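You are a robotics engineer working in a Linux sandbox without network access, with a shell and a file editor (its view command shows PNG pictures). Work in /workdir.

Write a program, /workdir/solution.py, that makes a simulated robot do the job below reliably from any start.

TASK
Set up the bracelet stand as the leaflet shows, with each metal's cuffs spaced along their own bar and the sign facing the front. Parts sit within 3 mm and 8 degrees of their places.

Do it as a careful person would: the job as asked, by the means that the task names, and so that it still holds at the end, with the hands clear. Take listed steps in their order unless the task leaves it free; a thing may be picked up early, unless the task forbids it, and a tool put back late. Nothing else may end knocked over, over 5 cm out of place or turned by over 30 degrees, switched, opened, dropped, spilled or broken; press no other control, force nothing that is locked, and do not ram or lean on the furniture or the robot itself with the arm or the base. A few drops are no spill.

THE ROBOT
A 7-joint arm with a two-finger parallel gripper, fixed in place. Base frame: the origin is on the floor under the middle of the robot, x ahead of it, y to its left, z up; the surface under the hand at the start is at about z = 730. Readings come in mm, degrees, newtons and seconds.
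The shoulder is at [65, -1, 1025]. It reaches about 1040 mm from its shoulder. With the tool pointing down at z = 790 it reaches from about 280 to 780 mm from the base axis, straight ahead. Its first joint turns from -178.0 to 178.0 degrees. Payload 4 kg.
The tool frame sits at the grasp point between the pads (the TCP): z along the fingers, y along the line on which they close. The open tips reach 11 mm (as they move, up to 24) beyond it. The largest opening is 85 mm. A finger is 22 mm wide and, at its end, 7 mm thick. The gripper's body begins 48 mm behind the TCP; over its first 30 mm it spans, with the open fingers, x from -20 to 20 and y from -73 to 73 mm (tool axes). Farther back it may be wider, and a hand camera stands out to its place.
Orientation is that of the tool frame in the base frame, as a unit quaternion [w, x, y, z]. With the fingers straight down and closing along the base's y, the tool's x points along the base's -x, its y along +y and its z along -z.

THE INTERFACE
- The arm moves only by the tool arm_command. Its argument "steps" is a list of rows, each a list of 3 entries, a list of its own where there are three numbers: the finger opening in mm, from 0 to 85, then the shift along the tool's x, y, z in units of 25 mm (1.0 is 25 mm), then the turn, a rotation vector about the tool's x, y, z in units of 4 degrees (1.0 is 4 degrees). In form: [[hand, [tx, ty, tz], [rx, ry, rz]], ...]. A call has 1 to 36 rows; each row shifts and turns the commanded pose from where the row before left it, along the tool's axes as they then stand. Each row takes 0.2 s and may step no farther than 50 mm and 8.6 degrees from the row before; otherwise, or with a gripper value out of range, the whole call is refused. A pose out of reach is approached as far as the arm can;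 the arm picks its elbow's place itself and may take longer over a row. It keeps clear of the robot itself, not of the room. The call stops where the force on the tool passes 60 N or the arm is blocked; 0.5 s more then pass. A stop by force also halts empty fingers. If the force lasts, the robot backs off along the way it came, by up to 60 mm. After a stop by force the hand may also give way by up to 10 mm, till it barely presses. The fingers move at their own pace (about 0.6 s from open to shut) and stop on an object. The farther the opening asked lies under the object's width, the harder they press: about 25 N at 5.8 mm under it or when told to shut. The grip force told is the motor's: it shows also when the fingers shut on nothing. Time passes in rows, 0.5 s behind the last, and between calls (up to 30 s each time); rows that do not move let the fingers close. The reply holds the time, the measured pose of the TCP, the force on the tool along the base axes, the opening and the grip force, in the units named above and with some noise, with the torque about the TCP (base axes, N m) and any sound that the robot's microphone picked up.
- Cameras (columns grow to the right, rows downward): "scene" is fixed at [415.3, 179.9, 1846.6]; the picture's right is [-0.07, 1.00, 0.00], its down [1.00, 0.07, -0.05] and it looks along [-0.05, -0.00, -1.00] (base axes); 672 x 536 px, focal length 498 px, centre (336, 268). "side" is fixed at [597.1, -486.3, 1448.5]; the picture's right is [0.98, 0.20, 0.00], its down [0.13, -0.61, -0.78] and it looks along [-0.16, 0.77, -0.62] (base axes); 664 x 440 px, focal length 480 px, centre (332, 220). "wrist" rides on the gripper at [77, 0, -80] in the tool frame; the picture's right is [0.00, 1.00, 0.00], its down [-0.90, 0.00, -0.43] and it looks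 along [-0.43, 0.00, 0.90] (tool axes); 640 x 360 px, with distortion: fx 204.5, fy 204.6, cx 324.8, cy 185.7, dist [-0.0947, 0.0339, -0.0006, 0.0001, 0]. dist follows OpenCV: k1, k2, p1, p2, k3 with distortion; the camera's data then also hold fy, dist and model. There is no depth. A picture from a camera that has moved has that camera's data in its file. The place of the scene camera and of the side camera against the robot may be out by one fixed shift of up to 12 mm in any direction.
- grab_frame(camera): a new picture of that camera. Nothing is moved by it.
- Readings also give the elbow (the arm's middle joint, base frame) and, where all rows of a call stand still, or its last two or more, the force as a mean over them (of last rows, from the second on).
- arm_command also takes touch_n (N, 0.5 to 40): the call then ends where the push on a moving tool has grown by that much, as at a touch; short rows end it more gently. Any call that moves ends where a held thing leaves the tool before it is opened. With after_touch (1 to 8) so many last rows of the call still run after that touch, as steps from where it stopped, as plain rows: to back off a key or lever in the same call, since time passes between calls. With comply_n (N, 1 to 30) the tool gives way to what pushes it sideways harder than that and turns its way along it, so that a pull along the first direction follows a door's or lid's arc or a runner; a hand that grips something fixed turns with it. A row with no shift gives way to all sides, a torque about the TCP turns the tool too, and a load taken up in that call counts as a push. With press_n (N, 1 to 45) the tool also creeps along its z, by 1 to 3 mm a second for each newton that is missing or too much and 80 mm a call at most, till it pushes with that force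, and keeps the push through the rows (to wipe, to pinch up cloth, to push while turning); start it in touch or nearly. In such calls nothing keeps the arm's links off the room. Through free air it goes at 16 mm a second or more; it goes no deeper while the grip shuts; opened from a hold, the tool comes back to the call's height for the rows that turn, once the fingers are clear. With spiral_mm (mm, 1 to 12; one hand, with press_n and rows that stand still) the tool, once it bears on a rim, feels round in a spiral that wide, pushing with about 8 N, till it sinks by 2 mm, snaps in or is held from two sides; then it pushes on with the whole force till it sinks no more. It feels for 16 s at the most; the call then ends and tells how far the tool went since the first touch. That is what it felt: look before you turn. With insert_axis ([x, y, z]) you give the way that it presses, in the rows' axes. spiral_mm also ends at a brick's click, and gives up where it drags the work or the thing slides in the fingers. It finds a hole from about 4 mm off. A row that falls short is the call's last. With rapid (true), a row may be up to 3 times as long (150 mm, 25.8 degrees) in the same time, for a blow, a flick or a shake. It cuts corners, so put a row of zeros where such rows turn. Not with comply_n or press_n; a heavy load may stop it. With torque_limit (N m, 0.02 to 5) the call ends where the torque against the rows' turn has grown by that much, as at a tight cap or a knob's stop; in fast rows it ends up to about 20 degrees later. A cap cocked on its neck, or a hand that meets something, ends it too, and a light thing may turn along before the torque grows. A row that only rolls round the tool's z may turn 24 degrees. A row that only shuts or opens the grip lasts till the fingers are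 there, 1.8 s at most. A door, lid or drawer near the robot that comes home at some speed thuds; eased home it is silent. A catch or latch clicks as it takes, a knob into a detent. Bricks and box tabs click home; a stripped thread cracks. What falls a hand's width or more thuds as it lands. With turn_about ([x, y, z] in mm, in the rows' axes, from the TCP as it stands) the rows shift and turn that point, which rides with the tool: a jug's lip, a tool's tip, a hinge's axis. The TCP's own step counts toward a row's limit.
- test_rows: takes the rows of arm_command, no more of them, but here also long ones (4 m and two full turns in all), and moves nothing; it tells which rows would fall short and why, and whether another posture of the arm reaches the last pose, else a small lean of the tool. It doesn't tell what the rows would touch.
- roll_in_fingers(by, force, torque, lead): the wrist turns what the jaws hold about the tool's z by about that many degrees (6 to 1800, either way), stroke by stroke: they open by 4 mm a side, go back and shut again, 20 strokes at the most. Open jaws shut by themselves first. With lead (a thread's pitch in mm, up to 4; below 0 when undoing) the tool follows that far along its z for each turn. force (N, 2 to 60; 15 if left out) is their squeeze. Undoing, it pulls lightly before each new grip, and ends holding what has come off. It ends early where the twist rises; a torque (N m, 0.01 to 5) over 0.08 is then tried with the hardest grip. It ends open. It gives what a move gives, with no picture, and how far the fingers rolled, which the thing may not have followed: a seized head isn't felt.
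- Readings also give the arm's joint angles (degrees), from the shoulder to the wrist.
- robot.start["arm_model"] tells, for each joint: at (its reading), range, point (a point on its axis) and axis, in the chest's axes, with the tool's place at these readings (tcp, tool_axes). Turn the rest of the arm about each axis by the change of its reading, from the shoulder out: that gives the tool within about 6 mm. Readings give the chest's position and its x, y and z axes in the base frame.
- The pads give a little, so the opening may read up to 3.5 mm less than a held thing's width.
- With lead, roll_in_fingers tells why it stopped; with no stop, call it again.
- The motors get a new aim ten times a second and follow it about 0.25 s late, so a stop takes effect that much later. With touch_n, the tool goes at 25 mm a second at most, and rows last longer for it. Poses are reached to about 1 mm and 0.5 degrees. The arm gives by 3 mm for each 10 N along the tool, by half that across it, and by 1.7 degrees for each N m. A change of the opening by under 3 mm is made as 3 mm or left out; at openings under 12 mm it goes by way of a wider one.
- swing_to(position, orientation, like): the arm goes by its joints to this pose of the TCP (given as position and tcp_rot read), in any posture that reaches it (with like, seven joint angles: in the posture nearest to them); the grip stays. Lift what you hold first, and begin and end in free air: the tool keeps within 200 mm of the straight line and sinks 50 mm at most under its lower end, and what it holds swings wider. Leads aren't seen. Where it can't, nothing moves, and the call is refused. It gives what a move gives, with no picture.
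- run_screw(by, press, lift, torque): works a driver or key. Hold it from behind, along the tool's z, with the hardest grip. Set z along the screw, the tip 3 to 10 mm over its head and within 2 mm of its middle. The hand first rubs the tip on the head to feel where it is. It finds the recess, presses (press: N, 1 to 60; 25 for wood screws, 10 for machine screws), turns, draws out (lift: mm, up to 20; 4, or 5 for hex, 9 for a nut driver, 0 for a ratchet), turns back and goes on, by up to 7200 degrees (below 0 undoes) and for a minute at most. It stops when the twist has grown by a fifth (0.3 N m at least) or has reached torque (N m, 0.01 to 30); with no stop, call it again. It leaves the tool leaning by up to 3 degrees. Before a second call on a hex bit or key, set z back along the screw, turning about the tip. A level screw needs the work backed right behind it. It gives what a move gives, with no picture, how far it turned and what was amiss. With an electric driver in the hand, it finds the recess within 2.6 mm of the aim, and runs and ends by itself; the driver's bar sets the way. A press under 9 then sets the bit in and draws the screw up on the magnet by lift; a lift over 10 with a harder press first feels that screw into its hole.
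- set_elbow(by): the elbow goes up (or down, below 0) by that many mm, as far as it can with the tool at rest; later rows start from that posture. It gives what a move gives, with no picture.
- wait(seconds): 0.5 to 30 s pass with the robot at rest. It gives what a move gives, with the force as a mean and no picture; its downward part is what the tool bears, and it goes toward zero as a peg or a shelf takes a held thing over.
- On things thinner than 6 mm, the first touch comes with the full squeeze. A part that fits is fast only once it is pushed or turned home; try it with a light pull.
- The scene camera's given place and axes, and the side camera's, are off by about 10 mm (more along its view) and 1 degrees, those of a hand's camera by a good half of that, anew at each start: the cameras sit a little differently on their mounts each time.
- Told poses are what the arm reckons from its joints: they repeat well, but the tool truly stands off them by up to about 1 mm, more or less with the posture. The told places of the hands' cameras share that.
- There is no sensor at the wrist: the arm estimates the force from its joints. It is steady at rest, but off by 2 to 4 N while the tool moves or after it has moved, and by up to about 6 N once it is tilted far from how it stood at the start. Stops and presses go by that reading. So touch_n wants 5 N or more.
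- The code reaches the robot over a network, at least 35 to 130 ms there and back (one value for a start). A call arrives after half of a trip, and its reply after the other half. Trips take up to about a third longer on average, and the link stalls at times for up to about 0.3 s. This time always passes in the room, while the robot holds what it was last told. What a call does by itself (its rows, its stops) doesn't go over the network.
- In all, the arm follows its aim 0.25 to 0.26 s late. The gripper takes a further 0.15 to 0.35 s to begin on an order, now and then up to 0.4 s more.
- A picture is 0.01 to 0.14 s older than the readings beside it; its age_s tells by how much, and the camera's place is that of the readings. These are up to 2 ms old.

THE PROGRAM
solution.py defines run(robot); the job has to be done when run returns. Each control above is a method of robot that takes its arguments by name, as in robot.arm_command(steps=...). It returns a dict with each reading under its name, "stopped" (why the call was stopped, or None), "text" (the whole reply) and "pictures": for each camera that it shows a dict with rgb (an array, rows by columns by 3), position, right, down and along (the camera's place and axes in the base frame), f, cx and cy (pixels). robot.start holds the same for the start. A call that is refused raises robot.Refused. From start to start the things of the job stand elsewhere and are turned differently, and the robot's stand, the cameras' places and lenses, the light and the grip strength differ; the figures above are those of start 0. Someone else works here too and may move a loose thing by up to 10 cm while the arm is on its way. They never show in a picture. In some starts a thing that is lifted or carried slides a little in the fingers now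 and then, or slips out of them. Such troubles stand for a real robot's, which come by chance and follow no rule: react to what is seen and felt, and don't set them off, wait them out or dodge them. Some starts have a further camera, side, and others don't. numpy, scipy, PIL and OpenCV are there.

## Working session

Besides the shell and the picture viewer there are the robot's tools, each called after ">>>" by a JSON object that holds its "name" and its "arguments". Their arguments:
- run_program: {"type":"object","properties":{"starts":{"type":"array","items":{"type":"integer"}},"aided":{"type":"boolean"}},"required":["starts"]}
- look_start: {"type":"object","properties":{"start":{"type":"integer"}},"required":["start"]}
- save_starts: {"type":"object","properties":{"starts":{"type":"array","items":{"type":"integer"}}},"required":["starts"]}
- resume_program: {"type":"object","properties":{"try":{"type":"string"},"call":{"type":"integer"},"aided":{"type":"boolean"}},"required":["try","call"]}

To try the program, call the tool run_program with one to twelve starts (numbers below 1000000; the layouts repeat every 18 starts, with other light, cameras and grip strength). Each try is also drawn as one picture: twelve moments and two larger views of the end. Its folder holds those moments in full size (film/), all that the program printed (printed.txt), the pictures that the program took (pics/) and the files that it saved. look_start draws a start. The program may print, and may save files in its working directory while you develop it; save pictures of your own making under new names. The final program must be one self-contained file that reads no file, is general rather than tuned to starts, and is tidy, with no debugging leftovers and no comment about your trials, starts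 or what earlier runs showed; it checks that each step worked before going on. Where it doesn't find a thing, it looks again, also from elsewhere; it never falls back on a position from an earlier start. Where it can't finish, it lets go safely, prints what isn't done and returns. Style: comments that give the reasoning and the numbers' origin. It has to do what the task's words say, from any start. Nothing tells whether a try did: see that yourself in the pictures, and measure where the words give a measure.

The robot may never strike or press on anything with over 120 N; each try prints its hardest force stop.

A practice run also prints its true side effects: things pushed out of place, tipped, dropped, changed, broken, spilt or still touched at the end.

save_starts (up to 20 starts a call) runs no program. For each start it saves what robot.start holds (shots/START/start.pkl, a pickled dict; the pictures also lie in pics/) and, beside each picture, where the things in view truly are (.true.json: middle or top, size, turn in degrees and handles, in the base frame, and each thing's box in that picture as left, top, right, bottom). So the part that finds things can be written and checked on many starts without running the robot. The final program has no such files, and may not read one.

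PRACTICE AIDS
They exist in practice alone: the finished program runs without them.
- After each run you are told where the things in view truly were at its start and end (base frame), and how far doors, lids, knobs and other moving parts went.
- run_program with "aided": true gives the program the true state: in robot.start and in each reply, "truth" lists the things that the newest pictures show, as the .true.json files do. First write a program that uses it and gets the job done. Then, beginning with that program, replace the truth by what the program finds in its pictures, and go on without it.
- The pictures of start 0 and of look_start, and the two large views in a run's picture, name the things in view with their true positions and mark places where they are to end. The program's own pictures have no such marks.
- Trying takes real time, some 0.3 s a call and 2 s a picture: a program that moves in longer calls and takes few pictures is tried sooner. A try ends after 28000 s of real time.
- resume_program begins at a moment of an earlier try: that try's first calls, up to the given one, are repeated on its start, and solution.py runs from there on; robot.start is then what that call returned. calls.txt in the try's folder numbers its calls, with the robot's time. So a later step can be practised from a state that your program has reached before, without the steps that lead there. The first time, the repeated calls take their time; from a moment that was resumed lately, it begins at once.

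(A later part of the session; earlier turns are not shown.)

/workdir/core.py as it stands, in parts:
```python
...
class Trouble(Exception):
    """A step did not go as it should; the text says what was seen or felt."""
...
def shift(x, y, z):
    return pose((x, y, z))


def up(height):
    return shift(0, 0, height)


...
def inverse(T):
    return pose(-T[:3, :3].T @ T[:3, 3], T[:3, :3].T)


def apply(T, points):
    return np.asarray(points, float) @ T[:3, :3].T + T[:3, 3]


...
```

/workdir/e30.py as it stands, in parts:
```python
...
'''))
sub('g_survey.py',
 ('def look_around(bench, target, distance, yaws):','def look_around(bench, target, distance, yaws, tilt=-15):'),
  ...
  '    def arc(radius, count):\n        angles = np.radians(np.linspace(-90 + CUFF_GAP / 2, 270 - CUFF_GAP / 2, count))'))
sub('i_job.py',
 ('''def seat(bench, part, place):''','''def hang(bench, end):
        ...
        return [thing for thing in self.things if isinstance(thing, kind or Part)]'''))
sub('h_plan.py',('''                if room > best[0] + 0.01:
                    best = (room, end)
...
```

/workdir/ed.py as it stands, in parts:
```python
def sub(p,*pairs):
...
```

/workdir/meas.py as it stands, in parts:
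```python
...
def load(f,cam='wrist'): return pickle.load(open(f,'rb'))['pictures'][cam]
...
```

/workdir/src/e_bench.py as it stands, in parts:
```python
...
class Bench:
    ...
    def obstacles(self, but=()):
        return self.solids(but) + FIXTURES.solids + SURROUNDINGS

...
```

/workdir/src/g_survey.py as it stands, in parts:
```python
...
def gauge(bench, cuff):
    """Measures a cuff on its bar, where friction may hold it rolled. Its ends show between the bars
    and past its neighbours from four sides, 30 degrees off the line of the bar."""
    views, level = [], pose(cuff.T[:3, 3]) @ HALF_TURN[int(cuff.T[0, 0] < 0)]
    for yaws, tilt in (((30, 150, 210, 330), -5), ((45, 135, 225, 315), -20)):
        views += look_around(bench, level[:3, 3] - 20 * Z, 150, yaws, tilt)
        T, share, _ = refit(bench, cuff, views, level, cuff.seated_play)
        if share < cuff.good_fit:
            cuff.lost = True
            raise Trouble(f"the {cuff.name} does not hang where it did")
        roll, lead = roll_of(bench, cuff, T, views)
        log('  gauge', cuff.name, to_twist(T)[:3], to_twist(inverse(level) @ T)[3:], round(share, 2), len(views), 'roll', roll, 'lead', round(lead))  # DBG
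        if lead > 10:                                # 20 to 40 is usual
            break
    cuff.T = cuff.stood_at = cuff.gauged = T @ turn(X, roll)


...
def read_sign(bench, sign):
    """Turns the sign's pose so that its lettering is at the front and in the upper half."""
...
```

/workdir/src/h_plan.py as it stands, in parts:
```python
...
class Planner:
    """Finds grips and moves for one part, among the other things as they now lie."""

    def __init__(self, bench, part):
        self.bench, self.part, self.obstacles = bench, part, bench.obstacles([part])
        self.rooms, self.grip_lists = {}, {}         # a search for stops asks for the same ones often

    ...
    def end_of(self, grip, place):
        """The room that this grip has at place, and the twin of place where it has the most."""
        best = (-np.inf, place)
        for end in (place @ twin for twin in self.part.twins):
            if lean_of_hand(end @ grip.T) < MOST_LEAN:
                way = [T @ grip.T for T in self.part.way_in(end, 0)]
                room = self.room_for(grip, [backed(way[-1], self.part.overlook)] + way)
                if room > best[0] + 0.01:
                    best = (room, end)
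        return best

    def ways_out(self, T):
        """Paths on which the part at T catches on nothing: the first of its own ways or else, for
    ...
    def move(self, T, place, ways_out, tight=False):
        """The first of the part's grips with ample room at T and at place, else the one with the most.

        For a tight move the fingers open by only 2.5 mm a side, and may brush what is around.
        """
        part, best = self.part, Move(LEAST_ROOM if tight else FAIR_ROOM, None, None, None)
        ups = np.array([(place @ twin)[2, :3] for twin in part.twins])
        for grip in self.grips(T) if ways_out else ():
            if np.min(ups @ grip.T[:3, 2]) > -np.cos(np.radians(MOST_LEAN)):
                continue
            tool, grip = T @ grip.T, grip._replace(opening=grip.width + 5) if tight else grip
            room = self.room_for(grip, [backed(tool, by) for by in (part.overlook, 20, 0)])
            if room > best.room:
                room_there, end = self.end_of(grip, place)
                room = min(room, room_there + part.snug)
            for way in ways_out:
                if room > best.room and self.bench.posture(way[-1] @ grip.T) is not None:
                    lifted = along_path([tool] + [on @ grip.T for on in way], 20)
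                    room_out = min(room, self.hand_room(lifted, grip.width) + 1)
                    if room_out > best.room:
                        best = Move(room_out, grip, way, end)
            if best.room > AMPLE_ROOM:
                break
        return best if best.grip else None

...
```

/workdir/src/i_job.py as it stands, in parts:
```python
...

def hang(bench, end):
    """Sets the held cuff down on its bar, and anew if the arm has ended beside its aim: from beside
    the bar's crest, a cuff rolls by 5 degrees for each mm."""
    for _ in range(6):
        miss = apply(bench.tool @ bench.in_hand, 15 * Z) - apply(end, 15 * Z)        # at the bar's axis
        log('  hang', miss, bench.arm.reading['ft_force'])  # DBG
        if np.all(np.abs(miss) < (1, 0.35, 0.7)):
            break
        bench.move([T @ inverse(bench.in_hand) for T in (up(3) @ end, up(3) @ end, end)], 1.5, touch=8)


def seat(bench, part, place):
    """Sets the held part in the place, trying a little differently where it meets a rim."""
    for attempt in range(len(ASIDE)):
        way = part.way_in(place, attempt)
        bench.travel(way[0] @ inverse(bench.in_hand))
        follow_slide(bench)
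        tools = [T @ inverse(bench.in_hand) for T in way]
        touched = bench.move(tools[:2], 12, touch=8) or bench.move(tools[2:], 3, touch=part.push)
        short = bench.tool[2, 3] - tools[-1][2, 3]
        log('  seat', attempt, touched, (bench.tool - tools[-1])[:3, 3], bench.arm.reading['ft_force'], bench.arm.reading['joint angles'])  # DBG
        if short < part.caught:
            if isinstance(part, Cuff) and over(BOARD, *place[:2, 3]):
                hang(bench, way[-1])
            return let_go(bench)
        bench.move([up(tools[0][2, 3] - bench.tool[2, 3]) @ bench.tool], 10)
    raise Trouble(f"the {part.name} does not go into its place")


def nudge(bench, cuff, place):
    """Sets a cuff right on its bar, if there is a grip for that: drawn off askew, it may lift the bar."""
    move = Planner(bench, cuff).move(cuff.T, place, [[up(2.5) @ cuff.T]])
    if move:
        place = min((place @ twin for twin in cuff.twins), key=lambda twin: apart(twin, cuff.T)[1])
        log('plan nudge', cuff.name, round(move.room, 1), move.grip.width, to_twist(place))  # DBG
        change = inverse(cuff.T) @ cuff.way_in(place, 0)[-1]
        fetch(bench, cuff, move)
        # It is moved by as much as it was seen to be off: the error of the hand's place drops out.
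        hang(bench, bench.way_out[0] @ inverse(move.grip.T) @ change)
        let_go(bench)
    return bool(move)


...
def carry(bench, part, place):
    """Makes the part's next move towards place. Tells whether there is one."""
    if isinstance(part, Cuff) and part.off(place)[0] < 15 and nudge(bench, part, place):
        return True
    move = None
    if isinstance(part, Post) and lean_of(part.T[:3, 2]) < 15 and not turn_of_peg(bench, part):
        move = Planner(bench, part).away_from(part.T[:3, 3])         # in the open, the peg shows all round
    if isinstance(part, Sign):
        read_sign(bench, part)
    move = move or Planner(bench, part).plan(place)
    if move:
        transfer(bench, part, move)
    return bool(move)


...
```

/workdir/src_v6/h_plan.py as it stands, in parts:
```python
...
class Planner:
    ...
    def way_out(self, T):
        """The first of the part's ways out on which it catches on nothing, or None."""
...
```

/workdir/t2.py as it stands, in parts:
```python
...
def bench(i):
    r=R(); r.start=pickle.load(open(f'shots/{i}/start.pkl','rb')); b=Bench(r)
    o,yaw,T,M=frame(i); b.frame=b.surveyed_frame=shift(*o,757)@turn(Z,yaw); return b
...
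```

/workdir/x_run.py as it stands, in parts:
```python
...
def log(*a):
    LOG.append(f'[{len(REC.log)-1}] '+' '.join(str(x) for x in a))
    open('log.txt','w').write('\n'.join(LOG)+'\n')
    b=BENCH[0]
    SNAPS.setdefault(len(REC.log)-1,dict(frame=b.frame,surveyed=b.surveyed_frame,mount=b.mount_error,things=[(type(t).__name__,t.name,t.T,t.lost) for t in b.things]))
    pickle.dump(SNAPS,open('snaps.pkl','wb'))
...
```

```bash
cd /workdir && python3 t68.py 036; grep -a "hang\|plan\|TROUBLE" runs/036_start116/log.txt | cut -c1-130 | head -60
```

```text
runs/036_start116
  37 set   alu [-55.1  62.1 106.8] [-0.8  0.4] 0.66 4 roll 1 lead 24 | true 0 end 2 | hangs 4 [ 0.15 -0.26  0.52]
  77 set   alu [ -0.   61.3 106.7] [-0.3  0.5] 0.64 4 roll -2 lead 25 | true 2 end 0 | hangs 6 [-0.15  0.75  1.13]
  114 set   alu [ 55.3  62.  106.9] [-0.6 -0.5] 0.53 4 roll 2 lead 28 | true 2 end 3 | hangs 4 [-0.27 -0.18  0.41]
  148 set   bra [-54.5   0.2  76.8] [0.  0.2] 0.65 4 roll 2 lead 12 | true 2 end 2 | hangs 4 [0.25 0.19 0.56]
  190 set   bra [-0.1  0.4 76.9] [1.  0.2] 0.7 4 roll 3 lead 17 | true 3 end 3 | hangs 5 [ 0.09  0.24 -0.13]
  231 set   bra [54.3  0.2 77. ] [1.  1.5] 0.65 4 roll 1 lead 23 | true 1 end 1 | hangs 6 [-0.04 -0.11  0.52]
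  271 set   cop [-54.7 -62.1  46.8] [0.  0.5] 0.72 4 roll 1 lead 26 | true 1 end 1 | hangs 5 [0.06 0.31 0.33]
  312 set   cop [ -0.9 -61.   46.5] [0.4 1.7] 0.66 4 roll 4 lead 22 | true 4 end 3 | hangs 6 [-0.31  0.09 -0.16]
  348 set   cop [ 55.1 -61.8  46.6] [0.5 0.6] 0.75 4 roll 1 lead 27 | true 1 end 1 | hangs 2 [-0.1   0.09  0.44]
[1] plan aluminium cuff 4.8 13 1 [-55.   62.  105.8   0.    0.    0. ]
[14]   hang [-0.41  0.74  0.96] [-0.1, 0.2, 1.2]
[15]   hang [ 0.17 -0.34  0.73] [1.0, 0.4, 1.5]
[16]   hang [-0.13  0.31  0.72] [0.2, -1.1, 3.6]
[17]   hang [ 0.15 -0.26  0.52] [0.3, -0.3, 3.2]
[37] plan aluminium cuff 4.8 13 1 [  0.   62.  105.8   0.    0.    0. ]
[52]   hang [-0.37  0.53 -0.14] [-0.8, 0.5, -0.3]
[53]   hang [-0.37  0.38  0.06] [0.7, 0.2, -1.5]
[54]   hang [ 0.3  -0.73  0.35] [-0.1, 1.1, -0.7]
[55]   hang [ 1.05 -0.59 -0.23] [0.2, 1.2, 0.0]
[56]   hang [-0.73  0.51 -0.93] [0.8, 1.0, -0.5]
[57]   hang [-0.15  0.75  1.13] [-0.9, 1.2, 0.1]
[77] plan aluminium cuff 4.8 13 1 [ 55.   62.  105.8   0.    0.    0. ]
[92]   hang [-0.03  0.68  1.73] [1.0, -0.1, 3.3]
[93]   hang [0.47 0.53 1.59] [-0.4, 1.1, 5.5]
[94]   hang [0.1  0.68 1.32] [1.7, 1.2, 7.3]
[95]   hang [-0.27 -0.18  0.41] [1.1, 0.6, 6.3]
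[114] plan brass cuff 4.6 13 1 [-55.    0.   75.8   0.    0.    0. ]
[130]   hang [-0.31  0.12  0.99] [0.1, 1.0, 2.6]
[131]   hang [-0.28  0.46  0.95] [-0.8, 0.4, 3.9]
[132]   hang [0.06 0.25 0.9 ] [-0.1, 0.8, 5.1]
[133]   hang [0.25 0.19 0.56] [-0.1, 0.7, 6.9]
[148] plan brass cuff 4.7 13 1 [ 0.   0.  75.8  0.   0.   0. ]
[164]   hang [-0.03 -0.04  1.38] [-1.0, -0.6, 2.0]
[165]   hang [-0.16 -0.26  1.41] [-1.5, -0.8, 4.6]
[166]   hang [0.02 0.67 0.51] [-1.6, 0.3, 6.6]
[167]   hang [0.16 0.38 0.22] [-0.4, 1.9, 7.1]
[168]   hang [ 0.09  0.24 -0.13] [0.3, 0.5, 6.5]
[190] plan brass cuff 4.8 13 1 [55.   0.  75.8  0.   0.   0. ]
[206]   hang [-0.3  -0.6   0.62] [0.3, 1.3, 1.3]
[207]   hang [-0.44  0.38  0.77] [-0.1, 1.7, 2.2]
[208]   hang [ 0.05 -0.54  0.72] [-1.1, 0.1, 3.7]
[209]   hang [0.31 0.39 0.49] [-1.5, 0.1, 4.8]
[210]   hang [0.24 0.45 0.55] [0.6, 0.8, 4.6]
[211]   hang [-0.04 -0.11  0.52] [-0.3, -0.5, 5.7]
[231] plan copper cuff 4.8 13 1 [-55.  -62.   45.8   0.    0.    0. ]
[247]   hang [0.23 0.8  1.19] [0.8, 0.0, 2.4]
[248]   hang [0.01 0.02 0.83] [1.2, -0.2, 3.1]
[249]   hang [0.01 0.02 0.83] [0.0, -0.2, 4.8]
[250]   hang [-0.02  0.37  0.67] [-0.1, 0.7, 6.6]
[251]   hang [0.06 0.31 0.33] [0.2, 0.3, 6.1]
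[271] plan copper cuff 4.8 13 1 [  0.  -62.   45.8   0.    0.    0. ]
[287]   hang [ 0.62 -0.04  1.08] [-1.5, 0.5, 3.9]
[288]   hang [0.39 0.23 1.05] [-0.9, -0.6, 4.7]
[289]   hang [0.36 0.51 1.17] [-0.6, -0.8, 6.2]
[290]   hang [-0.35  0.66  0.46] [0.6, -1.3, 7.3]
[291]   hang [-0.14  0.59  0.07] [0.2, -1.0, 6.5]
[292]   hang [-0.31  0.09 -0.16] [0.0, 0.2, 4.8]
[312] plan copper cuff 4.7 13 1 [ 55.  -62.   45.8   0.    0.    0. ]
[328]   hang [ 0.4  -0.54  0.49] [1.3, 1.8, 2.9]
[329]   hang [-0.1   0.09  0.44] [1.2, -0.1, 2.7]
```

```bash
cd /workdir && cat > e31.py <<'E'
from ed import sub
sub('i_job.py',
 (('def hang(','def seat('),'''def hang_true(bench, end):
    """Lifts the held cuff off its bar and sets it down anew while the arm has left it beside its
    aim: from beside the bar's crest, a cuff rolls by 5 degrees for each mm."""
    for _ in range(5):
        miss = (apply(bench.tool @ bench.in_hand, 15 * Z) - apply(end, 15 * Z))[1]   # at the bar's axis
        log('  hang', apply(bench.tool @ bench.in_hand, 15 * Z) - apply(end, 15 * Z), bench.arm.reading['ft_force'])  # DBG
        if abs(miss) < 0.4:
            break
        aim = shift(0, -miss / 2, 0) @ bench.tool    # the other half is chance, anew in each move
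        bench.move([up(3) @ aim, aim], 1.5, touch=8)


'''),
 ('hang(bench, way[-1])','hang_true(bench, way[-1])'),
 ('''        hang(bench, bench.way_out[0] @ inverse(move.grip.T) @ change)
''','''        end = bench.way_out[0] @ inverse(move.grip.T) @ change
        bench.move([T @ inverse(bench.in_hand) for T in (up(3) @ end, end)], 2, touch=8)
        hang_true(bench, end)
'''),
 ('''    if isinstance(part, Sign):
        read_sign(bench, part)
''','''    if isinstance(part, Sign):
        read_sign(bench, part)
    if isinstance(part, Cuff):                       # if it can be, its stamp faces the way it did in the kit
        planner = Planner(bench, part, part.twins[:1])
        move = planner.move(part.T, place, planner.ways_out(part.T))
'''))
sub('h_plan.py',
 ('''    def __init__(self, bench, part):
        self.bench, self.part, self.obstacles = bench, part, bench.obstacles([part])
''','''    def __init__(self, bench, part, twins=None):
        self.bench, self.part, self.obstacles = bench, part, bench.obstacles([part])
        self.twins = twins or part.twins
'''),
 ('for twin in self.part.twins):','for twin in self.twins):'),
 ('ups = np.array([(place @ twin)[2, :3] for twin in part.twins])','ups = np.array([(place @ twin)[2, :3] for twin in self.twins])'))
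sub('g_survey.py',
 ('''        if share < cuff.good_fit:
            cuff.lost = True
            raise Trouble(f"the {cuff.name} does not hang where it did")
        roll, lead''','''        roll, lead'''),
 ('''        if lead > 10:                                # 20 to 40 is usual
            break
''','''        if share > cuff.good_fit and lead > 10:      # a lead of about 20 is usual
            break
    if share < 0.8 * cuff.good_fit:
        cuff.lost = True
        raise Trouble(f"the {cuff.name} does not hang where it did")
'''))
E
python3 e31.py && python3 build.py dbg.py x_run.py && python3 names.py | grep -v "unused local"
```

```text
unused globals ['run']
unused methods []
stored never loaded []
```

>>> {"name": "run_program", "arguments": {"starts": [125,126,127,131], "aided": true}}

```text
start 125: the program ran to its end; ended at 1161 s after 648 calls; force stops 0; side effects: none; picture: runs/037_start125/film.png
truly, at the start (base frame, mm): stepped side middle [491.0, 284.0, 811.0], turned -90.0 degrees; stepped side middle [491.0, 236.0, 811.0], turned -90.0 degrees; velvet bar middle [481.0, 184.0, 751.0], turned 0.0 degrees; velvet bar middle [481.0, 129.0, 751.0], turned 0.0 degrees; velvet bar middle [481.0, 74.0, 751.0], turned 0.0 degrees; copper cuff middle [451.0, -428.0, 776.0], turned -90.0 degrees; copper cuff middle [351.0, -380.0, 776.0], turned -90.0 degrees; copper cuff middle [551.0, -476.0, 776.0], turned -90.0 degrees; brass cuff middle [351.0, -476.0, 776.0], turned -90.0 degrees; brass cuff middle [451.0, -380.0, 776.0], turned -90.0 degrees; brass cuff middle [551.0, -428.0, 776.0], turned -90.0 degrees; aluminium cuff middle [551.0, -380.0, 776.0], turned -90.0 degrees; aluminium cuff middle [451.0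, -476.0, 776.0], turned -90.0 degrees; aluminium cuff middle [351.0, -428.0, 776.0], turned -90.0 degrees; shop sign middle [319.0, 144.0, 760.0], turned -90.0 degrees; ring post middle [563.0, -249.0, 776.0], turned -131.0 degrees
truly, at the end (base frame, mm): stepped side middle [421.0, 7.0, 816.0], turned -90.0 degrees; stepped side middle [421.0, -193.0, 816.0], turned -90.0 degrees; velvet bar middle [483.0, -93.0, 878.0], turned -90.0 degrees; velvet bar middle [421.0, -92.0, 848.0], turned -90.0 degrees; velvet bar middle [359.0, -93.0, 818.0], turned -90.0 degrees; copper cuff middle [359.0, -93.0, 805.0], turned -90.0 degrees; copper cuff middle [359.0, -39.0, 805.0], turned -90.0 degrees; copper cuff middle [360.0, -149.0, 805.0], turned -90.0 degrees; brass cuff middle [421.0, -39.0, 835.0], turned -90.0 degrees; brass cuff middle [421.0, -93.0, 835.0], turned -90.0 degrees; brass cuff middle [421.0, -148.0, 835.0], turned -90.0 degrees; aluminium cuff middle [483.0, -149.0, 865.0], turned -90.0 degrees; aluminium cuff middle [483.0, -93.0, 865.0], turned -90.0 degrees; aluminium cuff middle [483.0, -38.0, 865.0], turned -90.0 degrees; shop sign middle [317.0, -93.0, 765.0], turned -90.0 degrees; ring post middle [381.0, -253.0, 782.0], turned -90.0 degrees
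The stand is set up.

start 126: the program ran to its end; ended at 1224 s after 678 calls; force stops 0; side effects: none; picture: runs/037_start126/film.png
truly, at the start (base frame, mm): stepped side middle [182.0, 583.0, 811.0], turned -45.0 degrees; stepped side middle [216.0, 549.0, 811.0], turned -45.0 degrees; velvet bar middle [245.0, 506.0, 751.0], turned 45.0 degrees; velvet bar middle [284.0, 467.0, 751.0], turned 45.0 degrees; velvet bar middle [323.0, 428.0, 751.0], turned 45.0 degrees; copper cuff middle [657.0, 52.0, 776.0], turned -45.0 degrees; copper cuff middle [552.0, 15.0, 776.0], turned -45.0 degrees; copper cuff middle [762.0, 88.0, 776.0], turned -45.0 degrees; brass cuff middle [620.0, -53.0, 776.0], turned -45.0 degrees; brass cuff middle [623.0, 86.0, 776.0], turned -45.0 degrees; brass cuff middle [728.0, 122.0, 776.0], turned -45.0 degrees; aluminium cuff middle [694.0, 156.0, 776.0], turned -45.0 degrees; aluminium cuff middle [691.0, 18.0, 776.0], turned -45.0 degrees; aluminium cuff middle [586.0, -19.0, 776.0], turned -45.0 degrees; shop sign middle [159.0, 363.0, 760.0], turned -45.0 degrees; ring post middle [684.0, 219.0, 776.0], turned 79.0 degrees
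truly, at the end (base frame, mm): stepped side middle [328.0, 338.0, 816.0], turned -45.0 degrees; stepped side middle [470.0, 196.0, 816.0], turned -45.0 degrees; velvet bar middle [443.0, 311.0, 878.0], turned -45.0 degrees; velvet bar middle [398.0, 268.0, 848.0], turned -45.0 degrees; velvet bar middle [355.0, 223.0, 818.0], turned -45.0 degrees; copper cuff middle [355.0, 223.0, 805.0], turned -45.0 degrees; copper cuff middle [315.0, 262.0, 805.0], turned -45.0 degrees; copper cuff middle [394.0, 184.0, 805.0], turned -44.0 degrees; brass cuff middle [360.0, 305.0, 835.0], turned -45.0 degrees; brass cuff middle [399.0, 267.0, 835.0], turned -45.0 degrees; brass cuff middle [438.0, 228.0, 835.0], turned -45.0 degrees; aluminium cuff middle [481.0, 273.0, 865.0], turned -43.0 degrees; aluminium cuff middle [442.0, 312.0, 865.0], turned -45.0 degrees; aluminium cuff middle [404.0, 350.0, 865.0], turned -45.0 degrees; shop sign middle [325.0, 193.0, 765.0], turned -45.0 degrees; ring post middle [484.0, 125.0, 782.0], turned 45.0 degrees
Trouble: the fingers, at 0 mm, do not hold the bar as they should.
The stand is set up.

start 127: the program ran to its end; ended at 1298 s after 676 calls; force stops 0; side effects: none; picture: runs/037_start127/film.png
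truly, at the start (base frame, mm): stepped side middle [252.0, 583.0, 811.0], turned -45.0 degrees; stepped side middle [286.0, 549.0, 811.0], turned -45.0 degrees; velvet bar middle [316.0, 506.0, 751.0], turned 45.0 degrees; velvet bar middle [355.0, 467.0, 751.0], turned 45.0 degrees; velvet bar middle [394.0, 428.0, 751.0], turned 45.0 degrees; copper cuff middle [728.0, 52.0, 776.0], turned -45.0 degrees; copper cuff middle [623.0, 15.0, 776.0], turned -45.0 degrees; copper cuff middle [832.0, 88.0, 776.0], turned -45.0 degrees; brass cuff middle [691.0, -53.0, 776.0], turned -45.0 degrees; brass cuff middle [694.0, 86.0, 776.0], turned -45.0 degrees; brass cuff middle [798.0, 122.0, 776.0], turned -45.0 degrees; aluminium cuff middle [764.0, 156.0, 776.0], turned -45.0 degrees; aluminium cuff middle [762.0, 18.0, 776.0], turned -45.0 degrees; aluminium cuff middle [657.0, -19.0, 776.0], turned -45.0 degrees; shop sign middle [230.0, 363.0, 760.0], turned -45.0 degrees; ring post middle [375.0, 148.0, 767.0], turned -104.0 degrees
truly, at the end (base frame, mm): stepped side middle [399.0, 338.0, 816.0], turned -45.0 degrees; stepped side middle [540.0, 196.0, 816.0], turned -45.0 degrees; velvet bar middle [513.0, 311.0, 878.0], turned -45.0 degrees; velvet bar middle [469.0, 268.0, 848.0], turned -45.0 degrees; velvet bar middle [426.0, 222.0, 818.0], turned -45.0 degrees; copper cuff middle [425.0, 223.0, 805.0], turned -45.0 degrees; copper cuff middle [387.0, 263.0, 805.0], turned -45.0 degrees; copper cuff middle [464.0, 184.0, 805.0], turned -45.0 degrees; brass cuff middle [431.0, 306.0, 835.0], turned -45.0 degrees; brass cuff middle [469.0, 267.0, 835.0], turned -45.0 degrees; brass cuff middle [509.0, 228.0, 835.0], turned -45.0 degrees; aluminium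 cuff middle [553.0, 272.0, 865.0], turned -45.0 degrees; aluminium cuff middle [514.0, 311.0, 865.0], turned -45.0 degrees; aluminium cuff middle [474.0, 350.0, 865.0], turned -45.0 degrees; shop sign middle [396.0, 193.0, 765.0], turned -45.0 degrees; ring post middle [554.0, 126.0, 782.0], turned 135.0 degrees
Trouble: the fingers, at 24 mm, do not hold the bar as they should.
Trouble: the aluminium cuff slipped out of the fingers.
The stand is set up.

start 131: the program ran to its end; ended at 1261 s after 701 calls; force stops 0; side effects: none; picture: runs/037_start131/film.png
truly, at the start (base frame, mm): stepped side middle [491.0, 184.0, 811.0], turned -90.0 degrees; stepped side middle [491.0, 136.0, 811.0], turned -90.0 degrees; velvet bar middle [481.0, 84.0, 751.0], turned 0.0 degrees; velvet bar middle [481.0, 29.0, 751.0], turned 0.0 degrees; velvet bar middle [481.0, -26.0, 751.0], turned 0.0 degrees; copper cuff middle [451.0, -528.0, 776.0], turned -90.0 degrees; copper cuff middle [351.0, -480.0, 776.0], turned -90.0 degrees; copper cuff middle [551.0, -576.0, 776.0], turned -90.0 degrees; brass cuff middle [351.0, -576.0, 776.0], turned -90.0 degrees; brass cuff middle [451.0, -480.0, 776.0], turned -90.0 degrees; brass cuff middle [551.0, -528.0, 776.0], turned -90.0 degrees; aluminium cuff middle [551.0, -480.0, 776.0], turned -90.0 degrees; aluminium cuff middle [451.0, -576.0, 776.0], turned -90.0 degrees; aluminium cuff middle [351.0, -528.0, 776.0], turned -90.0 degrees; shop sign middle [319.0, 44.0, 760.0], turned -90.0 degrees; ring post middle [590.0, -177.0, 776.0], turned -14.0 degrees
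truly, at the end (base frame, mm): stepped side middle [421.0, -93.0, 816.0], turned -90.0 degrees; stepped side middle [420.0, -293.0, 816.0], turned -90.0 degrees; velvet bar middle [483.0, -192.0, 878.0], turned -90.0 degrees; velvet bar middle [420.0, -193.0, 848.0], turned -90.0 degrees; velvet bar middle [358.0, -194.0, 818.0], turned -90.0 degrees; copper cuff middle [358.0, -193.0, 805.0], turned -89.0 degrees; copper cuff middle [358.0, -138.0, 805.0], turned -90.0 degrees; copper cuff middle [358.0, -248.0, 805.0], turned -90.0 degrees; brass cuff middle [421.0, -138.0, 835.0], turned -90.0 degrees; brass cuff middle [420.0, -193.0, 835.0], turned -90.0 degrees; brass cuff middle [419.0, -248.0, 835.0], turned -90.0 degrees; aluminium cuff middle [482.0, -248.0, 865.0], turned -89.0 degrees; aluminium cuff middle [483.0, -194.0, 865.0], turned -90.0 degrees; aluminium cuff middle [483.0, -137.0, 865.0], turned -90.0 degrees; shop sign middle [317.0, -193.0, 765.0], turned -90.0 degrees; ring post middle [381.0, -353.0, 782.0], turned 180.0 degrees
The stand is set up.
```

```bash
cd /workdir; python3 t68.py 037; cat > t69.py <<'E'
# final true tilts of all parts from an aided log
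import pickle,sys,glob,numpy as np
for d in sorted(sum((glob.glob(f'runs/{a}*') for a in sys.argv[1:]),[])):
    lg=pickle.load(open(f'{d}/log.pkl','rb'))
    T=next(r['truth'] for n,k,r in lg[::-1] if r.get('truth')); T=T if isinstance(T,list) else T['things']
    print(d,' '.join(f"{t['name'].split()[0][:3]}{t['name'].split()[-1][:3]}:{t.get('tilt')}" for t in T))
E
python3 t69.py 037
```

```text
runs/037_start125
  209 set   alu [-54.9  62.4 107.2] [-0.1  0.1] 0.6 4 roll 1 lead 22 | true 1 end 1 | hangs 1 [0.43 0.23 0.44]
  243 set   alu [  0.2  62.  107. ] [-0.4 -0.2] 0.64 4 roll -2 lead 23 | true 1 end 1 | hangs 2 [-0.11  0.01  0.93]
  279 set   alu [ 55.   62.6 107.2] [-0.3 -0.3] 0.57 4 roll 1 lead 26 | true 1 end 1 | hangs 3 [0.1  0.13 1.25]
  314 set   bra [-54.7  -0.1  76.6] [ 0.5 -0. ] 0.67 4 roll -1 lead 22 | true 1 end 1 | hangs 1 [0.4  0.14 0.6 ]
  346 set   bra [ 0.   0.3 76.6] [0.2 0.4] 0.71 4 roll 0 lead 25 | true 0 end 0 | hangs 1 [0.12 0.18 0.64]
  381 set   bra [54.7  0.7 76.8] [0.4 0.4] 0.67 4 roll 2 lead 24 | true 2 end 2 | hangs 1 [0.02 0.26 0.88]
  417 set   cop [-54.1 -61.5  46.7] [0. 0.] 0.75 4 roll 0 lead 25 | true 0 end 0 | hangs 2 [0.73 0.05 0.34]
  450 set   cop [  0.2 -61.5  46.6] [-0.3  0.5] 0.79 4 roll 0 lead 27 | true 0 end 0 | hangs 1 [-0.12  0.25  0.75]
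  487 set   cop [ 55.4 -61.   46.5] [ 0.3 -0.1] 0.76 4 roll 2 lead 28 | true 2 end 1 | hangs 5 [0.49 0.2  0.64]
runs/037_start126
  257 set   alu [-55.1  61.9 107. ] [-0.2  0.2] 0.59 4 roll -1 lead 22 | true 1 end 2 | hangs 2 [0.42 0.21 0.67]
  290 set   alu [ -0.7  62.2 106.8] [-0.2  1.4] 0.61 4 roll -2 lead 32 | true 1 end 1 | hangs 1 [-0.67  0.02  0.62]
  324 set   alu [ 54.   62.4 106.8] [-0.1  2. ] 0.65 4 roll 1 lead 27 | true 1 end 1 | hangs 4 [-0.45  0.33  1.34]
  354 set   bra [-54.6  -1.   76.7] [ 0.  -0.2] 0.65 4 roll -2 lead 19 | true 3 end 3 | hangs 1 [ 0.46 -0.39  0.24]
  389 set   bra [-0.2  0.2 76.8] [0.4 0.5] 0.63 4 roll 1 lead 13 | true 1 end 1 | hangs 1 [-0.15 -0.24  0.78]
  419 set   bra [55.1  0.1 76.6] [ 0.2 -0.1] 0.68 4 roll 1 lead 14 | true 0 end 0 | hangs 1 [-0.19 -0.04  0.76]
  449 set   cop [-56.2 -62.9  46.8] [0.4 0.3] 0.71 4 roll -3 lead 30 | true 4 end 4 | hangs 1 [-0.68 -0.11  0.75]
  484 set   cop [  0.6 -61.9  46.5] [0.4 0.1] 0.67 4 roll 0 lead 24 | true 0 end 0 | hangs 1 [ 1.   -0.33  0.91]
  516 set   cop [ 54.9 -62.   46.8] [0.3 0.9] 0.81 4 roll -1 lead 21 | true 1 end 1 | hangs 4 [0.52 0.12 0.94]
runs/037_start127
  273 set   alu [-55.   61.8 106.6] [0.4 0.5] 0.58 4 roll -2 lead 15 | true 2 end 2 | hangs 4 [-0.29  0.35  0.62]
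  306 set   alu [  0.5  62.4 106.8] [ 0.4 -0.2] 0.64 4 roll 1 lead 32 | true 1 end 1 | hangs 1 [ 0.09 -0.05  0.96]
  341 set   alu [ 55.4  60.8 106.7] [ 0.5 -0.2] 0.63 4 roll -7 lead 21 | true 6 end 2 | hangs 2 [0.61 0.27 1.07]
  370 nudge alu [ 55.4  62.8 106.9] [-0.   0.6] 0.66 4 roll 3 lead 24 | true 3 end 2 | hangs 1 [ 0.76 -0.01  1.52]
  401 set   bra [-54.3  -0.   76.3] [ 0.1 -0.7] 0.7 4 roll 1 lead 15 | true 0 end 0 | hangs 1 [ 0.78 -0.05  0.75]
  431 set   bra [-0.  -0.3 76.8] [0.5 0. ] 0.63 4 roll -2 lead 23 | true 2 end 2 | hangs 1 [0.05 0.21 0.11]
  463 set   bra [55.6  0.2 76.7] [ 0.  -0.8] 0.78 4 roll 0 lead 20 | true 0 end 0 | hangs 3 [0.13 0.15 1.37]
  492 set   cop [-55.1 -61.3  45.9] [-0.3  0.4] 0.74 4 roll 4 lead 21 | true 4 end 4 | hangs 2 [-0.11 -0.2   0.2 ]
  523 set   cop [  0.3 -62.5  46.4] [ 0.8 -0.6] 0.7 4 roll -3 lead 27 | true 3 end 3 | hangs 2 [-0.3   0.13  1.04]
  553 set   cop [ 55.  -62.   46.8] [ 0.4 -0.6] 0.84 4 roll 0 lead 27 | true 0 end 0 | hangs 1 [0.26 0.02 1.07]
runs/037_start131
  214 set   alu [-56.1  62.  106.5] [ 0.1 -0. ] 0.6 4 roll 0 lead 17 | true 1 end 1 | hangs 1 [-0.63  0.3   0.43]
  247 set   alu [  0.8  61.5 106.6] [-0.3 -0.9] 0.63 4 roll -2 lead 30 | true 2 end 0 | hangs 1 [ 1.01 -0.06  1.23]
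  279 set   alu [ 53.   60.5 107.1] [-0.2 -0.2] 0.6 4 roll -4 lead 26 | true 4 end 0 | hangs 1 [-1.24  0.27  1.53]
  305 nudge alu [ 56.3  60.2 107.7] [0.5 0.4] 0.51 4 roll -2 lead 20 | true 3 end 0 | hangs 1 [0.7  0.25 1.99]
  331 nudge alu [ 54.8  60.6 107.2] [-0.4  0.9] 0.55 4 roll -6 lead 23 | true 6 end 0 | hangs 1 [ 0.07 -0.1   2.2 ]
  360 nudge alu [ 54.6  61.6 107.1] [-0.2  0.6] 0.62 4 roll 0 lead 28 | true 0 end 0 | hangs 2 [-0.1   0.19  1.82]
  391 set   bra [-55.7  -1.8  76.7] [0.3 1.1] 0.69 4 roll -8 lead 3 | true 8 end 1 | hangs 2 [-0.05  0.37  0.54]
  402 set   bra [-55.8  -1.6  76.8] [0.5 1.1] 0.66 8 roll -8 lead 9 | true 8 end 1 | hangs 2 [-0.05  0.37  0.54]
  431 nudge bra [-55.1   0.1  77. ] [ 0.2 -0.4] 0.71 4 roll 1 lead 21 | true 1 end 1 | hangs 5 [-0.51  0.41  2.44]
  461 set   bra [-0.  -0.9 76.5] [0.2 0.6] 0.74 4 roll -1 lead 30 | true 1 end 1 | hangs 1 [ 0.15 -0.25  0.62]
  492 set   bra [55.2 -1.8 76.8] [ 0.4 -0.2] 0.69 4 roll -5 lead 28 | true 6 end 6 | hangs 2 [0.4  0.07 0.81]
  520 set   cop [-54.7 -62.3  46.5] [-0.1  0.4] 0.76 4 roll -2 lead 23 | true 1 end 1 | hangs 1 [ 0.58 -0.06  0.51]
  551 set   cop [ -0.5 -62.8  46.4] [0.4 0.6] 0.78 4 roll -2 lead 16 | true 2 end 2 | hangs 1 [0.23 0.14 0.38]
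  581 set   cop [ 55.5 -62.2  46.3] [0.4 0.2] 0.78 4 roll 0 lead 19 | true 1 end 1 | hangs 1 [-0.54 -0.35  0.88]
runs/037_start125 stesid:0 stesid:0 velbar:0 velbar:0 velbar:0 copcuf:0 copcuf:0 copcuf:1 bracuf:1 bracuf:0 bracuf:2 alucuf:1 alucuf:1 alucuf:1 shosig:0 rinpos:0
runs/037_start126 stesid:0 stesid:0 velbar:90 velbar:0 velbar:0 copcuf:0 copcuf:4 copcuf:1 bracuf:3 bracuf:1 bracuf:0 alucuf:1 alucuf:1 alucuf:2 shosig:0 rinpos:0
runs/037_start127 stesid:0 stesid:0 velbar:0 velbar:0 velbar:90 copcuf:3 copcuf:4 copcuf:0 bracuf:0 bracuf:2 bracuf:0 alucuf:2 alucuf:1 alucuf:2 shosig:0 rinpos:0
runs/037_start131 stesid:0 stesid:0 velbar:0 velbar:0 velbar:0 copcuf:2 copcuf:1 copcuf:1 bracuf:1 bracuf:1 bracuf:6 alucuf:0 alucuf:0 alucuf:1 shosig:0 rinpos:0
```

```bash
cd /workdir && cat > t70.py <<'E'
import pickle,sys,numpy as np
from core import *
run=sys.argv[1]; name=sys.argv[2]
lg=pickle.load(open(f'runs/{run}/log.pkl','rb')); S=pickle.load(open(f'runs/{run}/snaps.pkl','rb')); F=inverse(S[min(S)]['surveyed'])
L={}
for l in open(f'runs/{run}/log.txt'):
    if l.startswith('['): L.setdefault(int(l[1:].split(']')[0]),[]).append(' '.join(l.split(']',1)[1].split()))
last=None
for k in range(int(sys.argv[3]),int(sys.argv[4])):
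    n,kw,r=lg[k]; T=r.get('truth')
    if T is None: continue
    T=T if isinstance(T,list) else T['things']
    s=[(*apply(F,np.array(t['centre'])).round().astype(int).tolist(),t['tilt']) for t in T if name in t['name']]
    key=[x[3] for x in s]
    ls=[x[:90] for x in L.get(k,[]) if x.startswith(('plan','TROU','confirm','bar at'))]
    if key!=last or ls: print(k,s,' ; '.join(ls))
    last=key
E
python3 t70.py 037_start126 bar 60 225 | cut -c1-220; echo; python3 t70.py 037_start127 bar 60 225 | cut -c1-220
```

```text
60 [(-277, 60, -7, 0), (-222, 60, -7, 0), (-167, 60, -6, 0)] 
78 [(-277, 60, -7, 0), (-222, 60, -7, 0), (-167, 60, -6, 0)] plan side 4.9 9 1 [-100. 0. 0. 0. 0. 0.]
103 [(-277, 60, -7, 0), (-222, 60, -7, 0), (-167, 60, -6, 0)] plan bar 4.7 24 1 [ 0. -62. 61. 0. 0. 0.]
107 [(-277, 60, -7, 0), (-222, 60, -7, 0), (-167, 60, -6, 0)] bar at [-167.25 60.04 -6.07 0.6 0.78 89.94] moved [-0.07 0.49 0.31 0.72 0.08 -0.07] 0.96
112 [(-277, 60, -7, 0), (-222, 60, -7, 0), (-165, 60, 49, 1)] 
115 [(-277, 60, -7, 0), (-222, 60, -7, 0), (0, -64, 166, 0)] 
130 [(-277, 60, -7, 0), (-222, 60, -7, 0), (0, -63, 61, 0)] plan bar 4.7 24 1 [ 0. 0. 91. 0. 0. 0.]
133 [(-277, 60, -7, 0), (-222, 60, -7, 0), (0, -63, 61, 0)] bar at [-222.21 60.42 -6. 0.5 0.74 89.9 ] moved [-0. 0.39 0.24 0.52 -0.01 -0.1 ] 0.94
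141 [(-277, 60, -7, 0), (2, 0, 168, 1), (0, -63, 61, 0)] 
146 [(-277, 60, -7, 0), (0, -1, 91, 0), (0, -63, 61, 0)] 
157 [(-277, 60, -7, 0), (0, -1, 91, 0), (0, -63, 61, 0)] plan bar 4.7 24 1 [ 0. 62. 121. 0. 0. 0.]
160 [(-277, 60, -7, 0), (0, -1, 91, 0), (0, -63, 61, 0)] bar at [-277.13 60.33 -6.45 0.82 1.08 89.98] moved [ 0.19 -0.01 0.29 -0.13 0.06 -0.02] 0.9
161 [(-194, 24, -6, 77), (0, -1, 91, 0), (0, -63, 61, 0)] 
166 [(-194, 24, -6, 77), (0, -1, 91, 0), (0, -63, 61, 0)] TROUBLE the fingers, at 0 mm, do not hold the bar as they should [-277.45 86.03 66.96] 328
188 [(-194, 24, -6, 77), (0, -1, 91, 0), (0, -63, 61, 0)] confirm bar [-194.27 24.49 -6.01 94.88 47.12 37.39] 0.9 0.5 3 -0.0
198 [(-194, 24, -6, 77), (0, -1, 91, 0), (0, -63, 61, 0)] plan bar 4.6 24 1 [ 0. 62. 121. 0. 0. 0.]
202 [(-194, 24, -6, 77), (0, -1, 91, 0), (0, -63, 61, 0)] bar at [-194.11 24.59 -5.52 12.2 6.42 52.53] moved [ 0.18 0.05 0.49 0.17 0.3 -0.08] 0.95
207 [(-194, 25, 49, 78), (0, -1, 91, 0), (0, -63, 61, 0)] 
210 [(0, 61, 168, 91), (0, -1, 91, 0), (0, -63, 61, 0)] 
214 [(1, 62, 121, 90), (-1, 0, 91, 0), (1, -62, 61, 0)] 
224 [(1, 62, 121, 90), (-1, 0, 91, 0), (1, -62, 61, 0)] plan aluminium cuff 4.8 13 1 [-55. 62. 105.8 0. 0. 0. ]

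60 [(-276, 61, -7, 0), (-221, 61, -7, 0), (-165, 61, -7, 0)] 
75 [(-276, 61, -7, 0), (-221, 61, -7, 0), (-165, 61, -7, 0)] plan side 4.9 9 1 [-100. 0. 0. 0. 0. 0.]
101 [(-276, 61, -7, 0), (-221, 61, -7, 0), (-165, 61, -7, 0)] plan bar 4.7 24 1 [ 0. -62. 61. 0. 0. 0.]
105 [(-276, 61, -7, 0), (-221, 61, -7, 0), (-165, 61, -7, 0)] bar at [-167.18 60.38 -5.67 0.08 -0.04 89.96] moved [-0.06 0.63 0.2 -0.18 -0.01 0.01] 0.92
106 [(-276, 61, -7, 0), (-221, 61, -7, 0), (-178, 37, -7, 57)] 
108 [(-276, 61, -7, 0), (-221, 61, -7, 0), (-164, 36, -7, 61)] 
110 [(-276, 61, -7, 0), (-221, 61, -7, 0), (-165, 36, -7, 59)] 
111 [(-276, 61, -7, 0), (-221, 61, -7, 0), (-165, 36, -7, 59)] TROUBLE the fingers, at 24 mm, do not hold the bar as they should [-166.87 110.35 68.14] 2
132 [(-276, 61, -7, 0), (-221, 61, -7, 0), (-165, 36, -7, 59)] confirm bar [-166.65 35.65 -6. 44.67 44.9 81.96] 0.84 0.49 3 0.1 ; plan bar 4.7 24 1 [ 0. -62. 61. 0. 0. 0.]
135 [(-276, 61, -7, 0), (-221, 61, -7, 0), (-165, 36, -7, 59)] bar at [-166.41 35.32 -5.86 -25.87 -25.73 87.61] moved [-0.33 -0.28 -0.01 -0.34 0.16 0.08]
138 [(-276, 61, -7, 0), (-221, 61, -7, 0), (-165, 36, -7, 60)] 
143 [(-276, 61, -7, 0), (-221, 61, -7, 0), (2, -61, 170, 93)] 
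144 [(-276, 61, -7, 0), (-221, 61, -7, 0), (2, -62, 105, 92)] 
148 [(-276, 61, -7, 0), (-221, 61, -7, 0), (2, -62, 61, 90)] 
158 [(-276, 61, -7, 0), (-221, 61, -7, 0), (2, -62, 61, 90)] plan bar 4.7 24 1 [ 0. 0. 91. 0. 0. 0.]
162 [(-276, 61, -7, 0), (-221, 61, -7, 0), (2, -62, 61, 90)] bar at [-222.57 60.43 -5.69 1.77 1.62 89.77] moved [-0.06 0.97 0.12 1. -0.02 -0.14] 0.96
167 [(-276, 61, -7, 0), (-221, 61, 47, 1), (2, -62, 61, 90)] 
170 [(-276, 61, -7, 0), (1, 0, 168, 2), (2, -62, 61, 90)] 
175 [(-276, 61, -7, 0), (0, 1, 91, 0), (2, -62, 61, 90)] 
186 [(-276, 61, -7, 0), (0, 1, 91, 0), (2, -62, 61, 90)] plan bar 4.7 24 1 [ 0. 62. 121. 0. 0. 0.]
189 [(-276, 61, -7, 0), (0, 1, 91, 0), (2, -62, 61, 90)] bar at [-277.21 60.48 -5.83 -0.15 -0.2 89.95] moved [ 0.07 0.6 0.28 -1.78 0.1 0.06] 0.92
194 [(-276, 60, 48, 1), (0, 1, 91, 0), (2, -62, 61, 90)] 
201 [(1, 62, 121, 0), (0, 1, 91, 0), (2, -62, 61, 90)] 
210 [(1, 62, 121, 0), (0, 1, 91, 0), (2, -62, 61, 90)] plan aluminium cuff 4.8 13 1 [-55. 62. 105.8 0. 0. 0. ]
217 [(1, 62, 121, 0), (0, 1, 91, 0), (2, -62, 61, 90)] TROUBLE the aluminium cuff slipped out of the fingers [334.68 -95.61 83.05] 453.8
```

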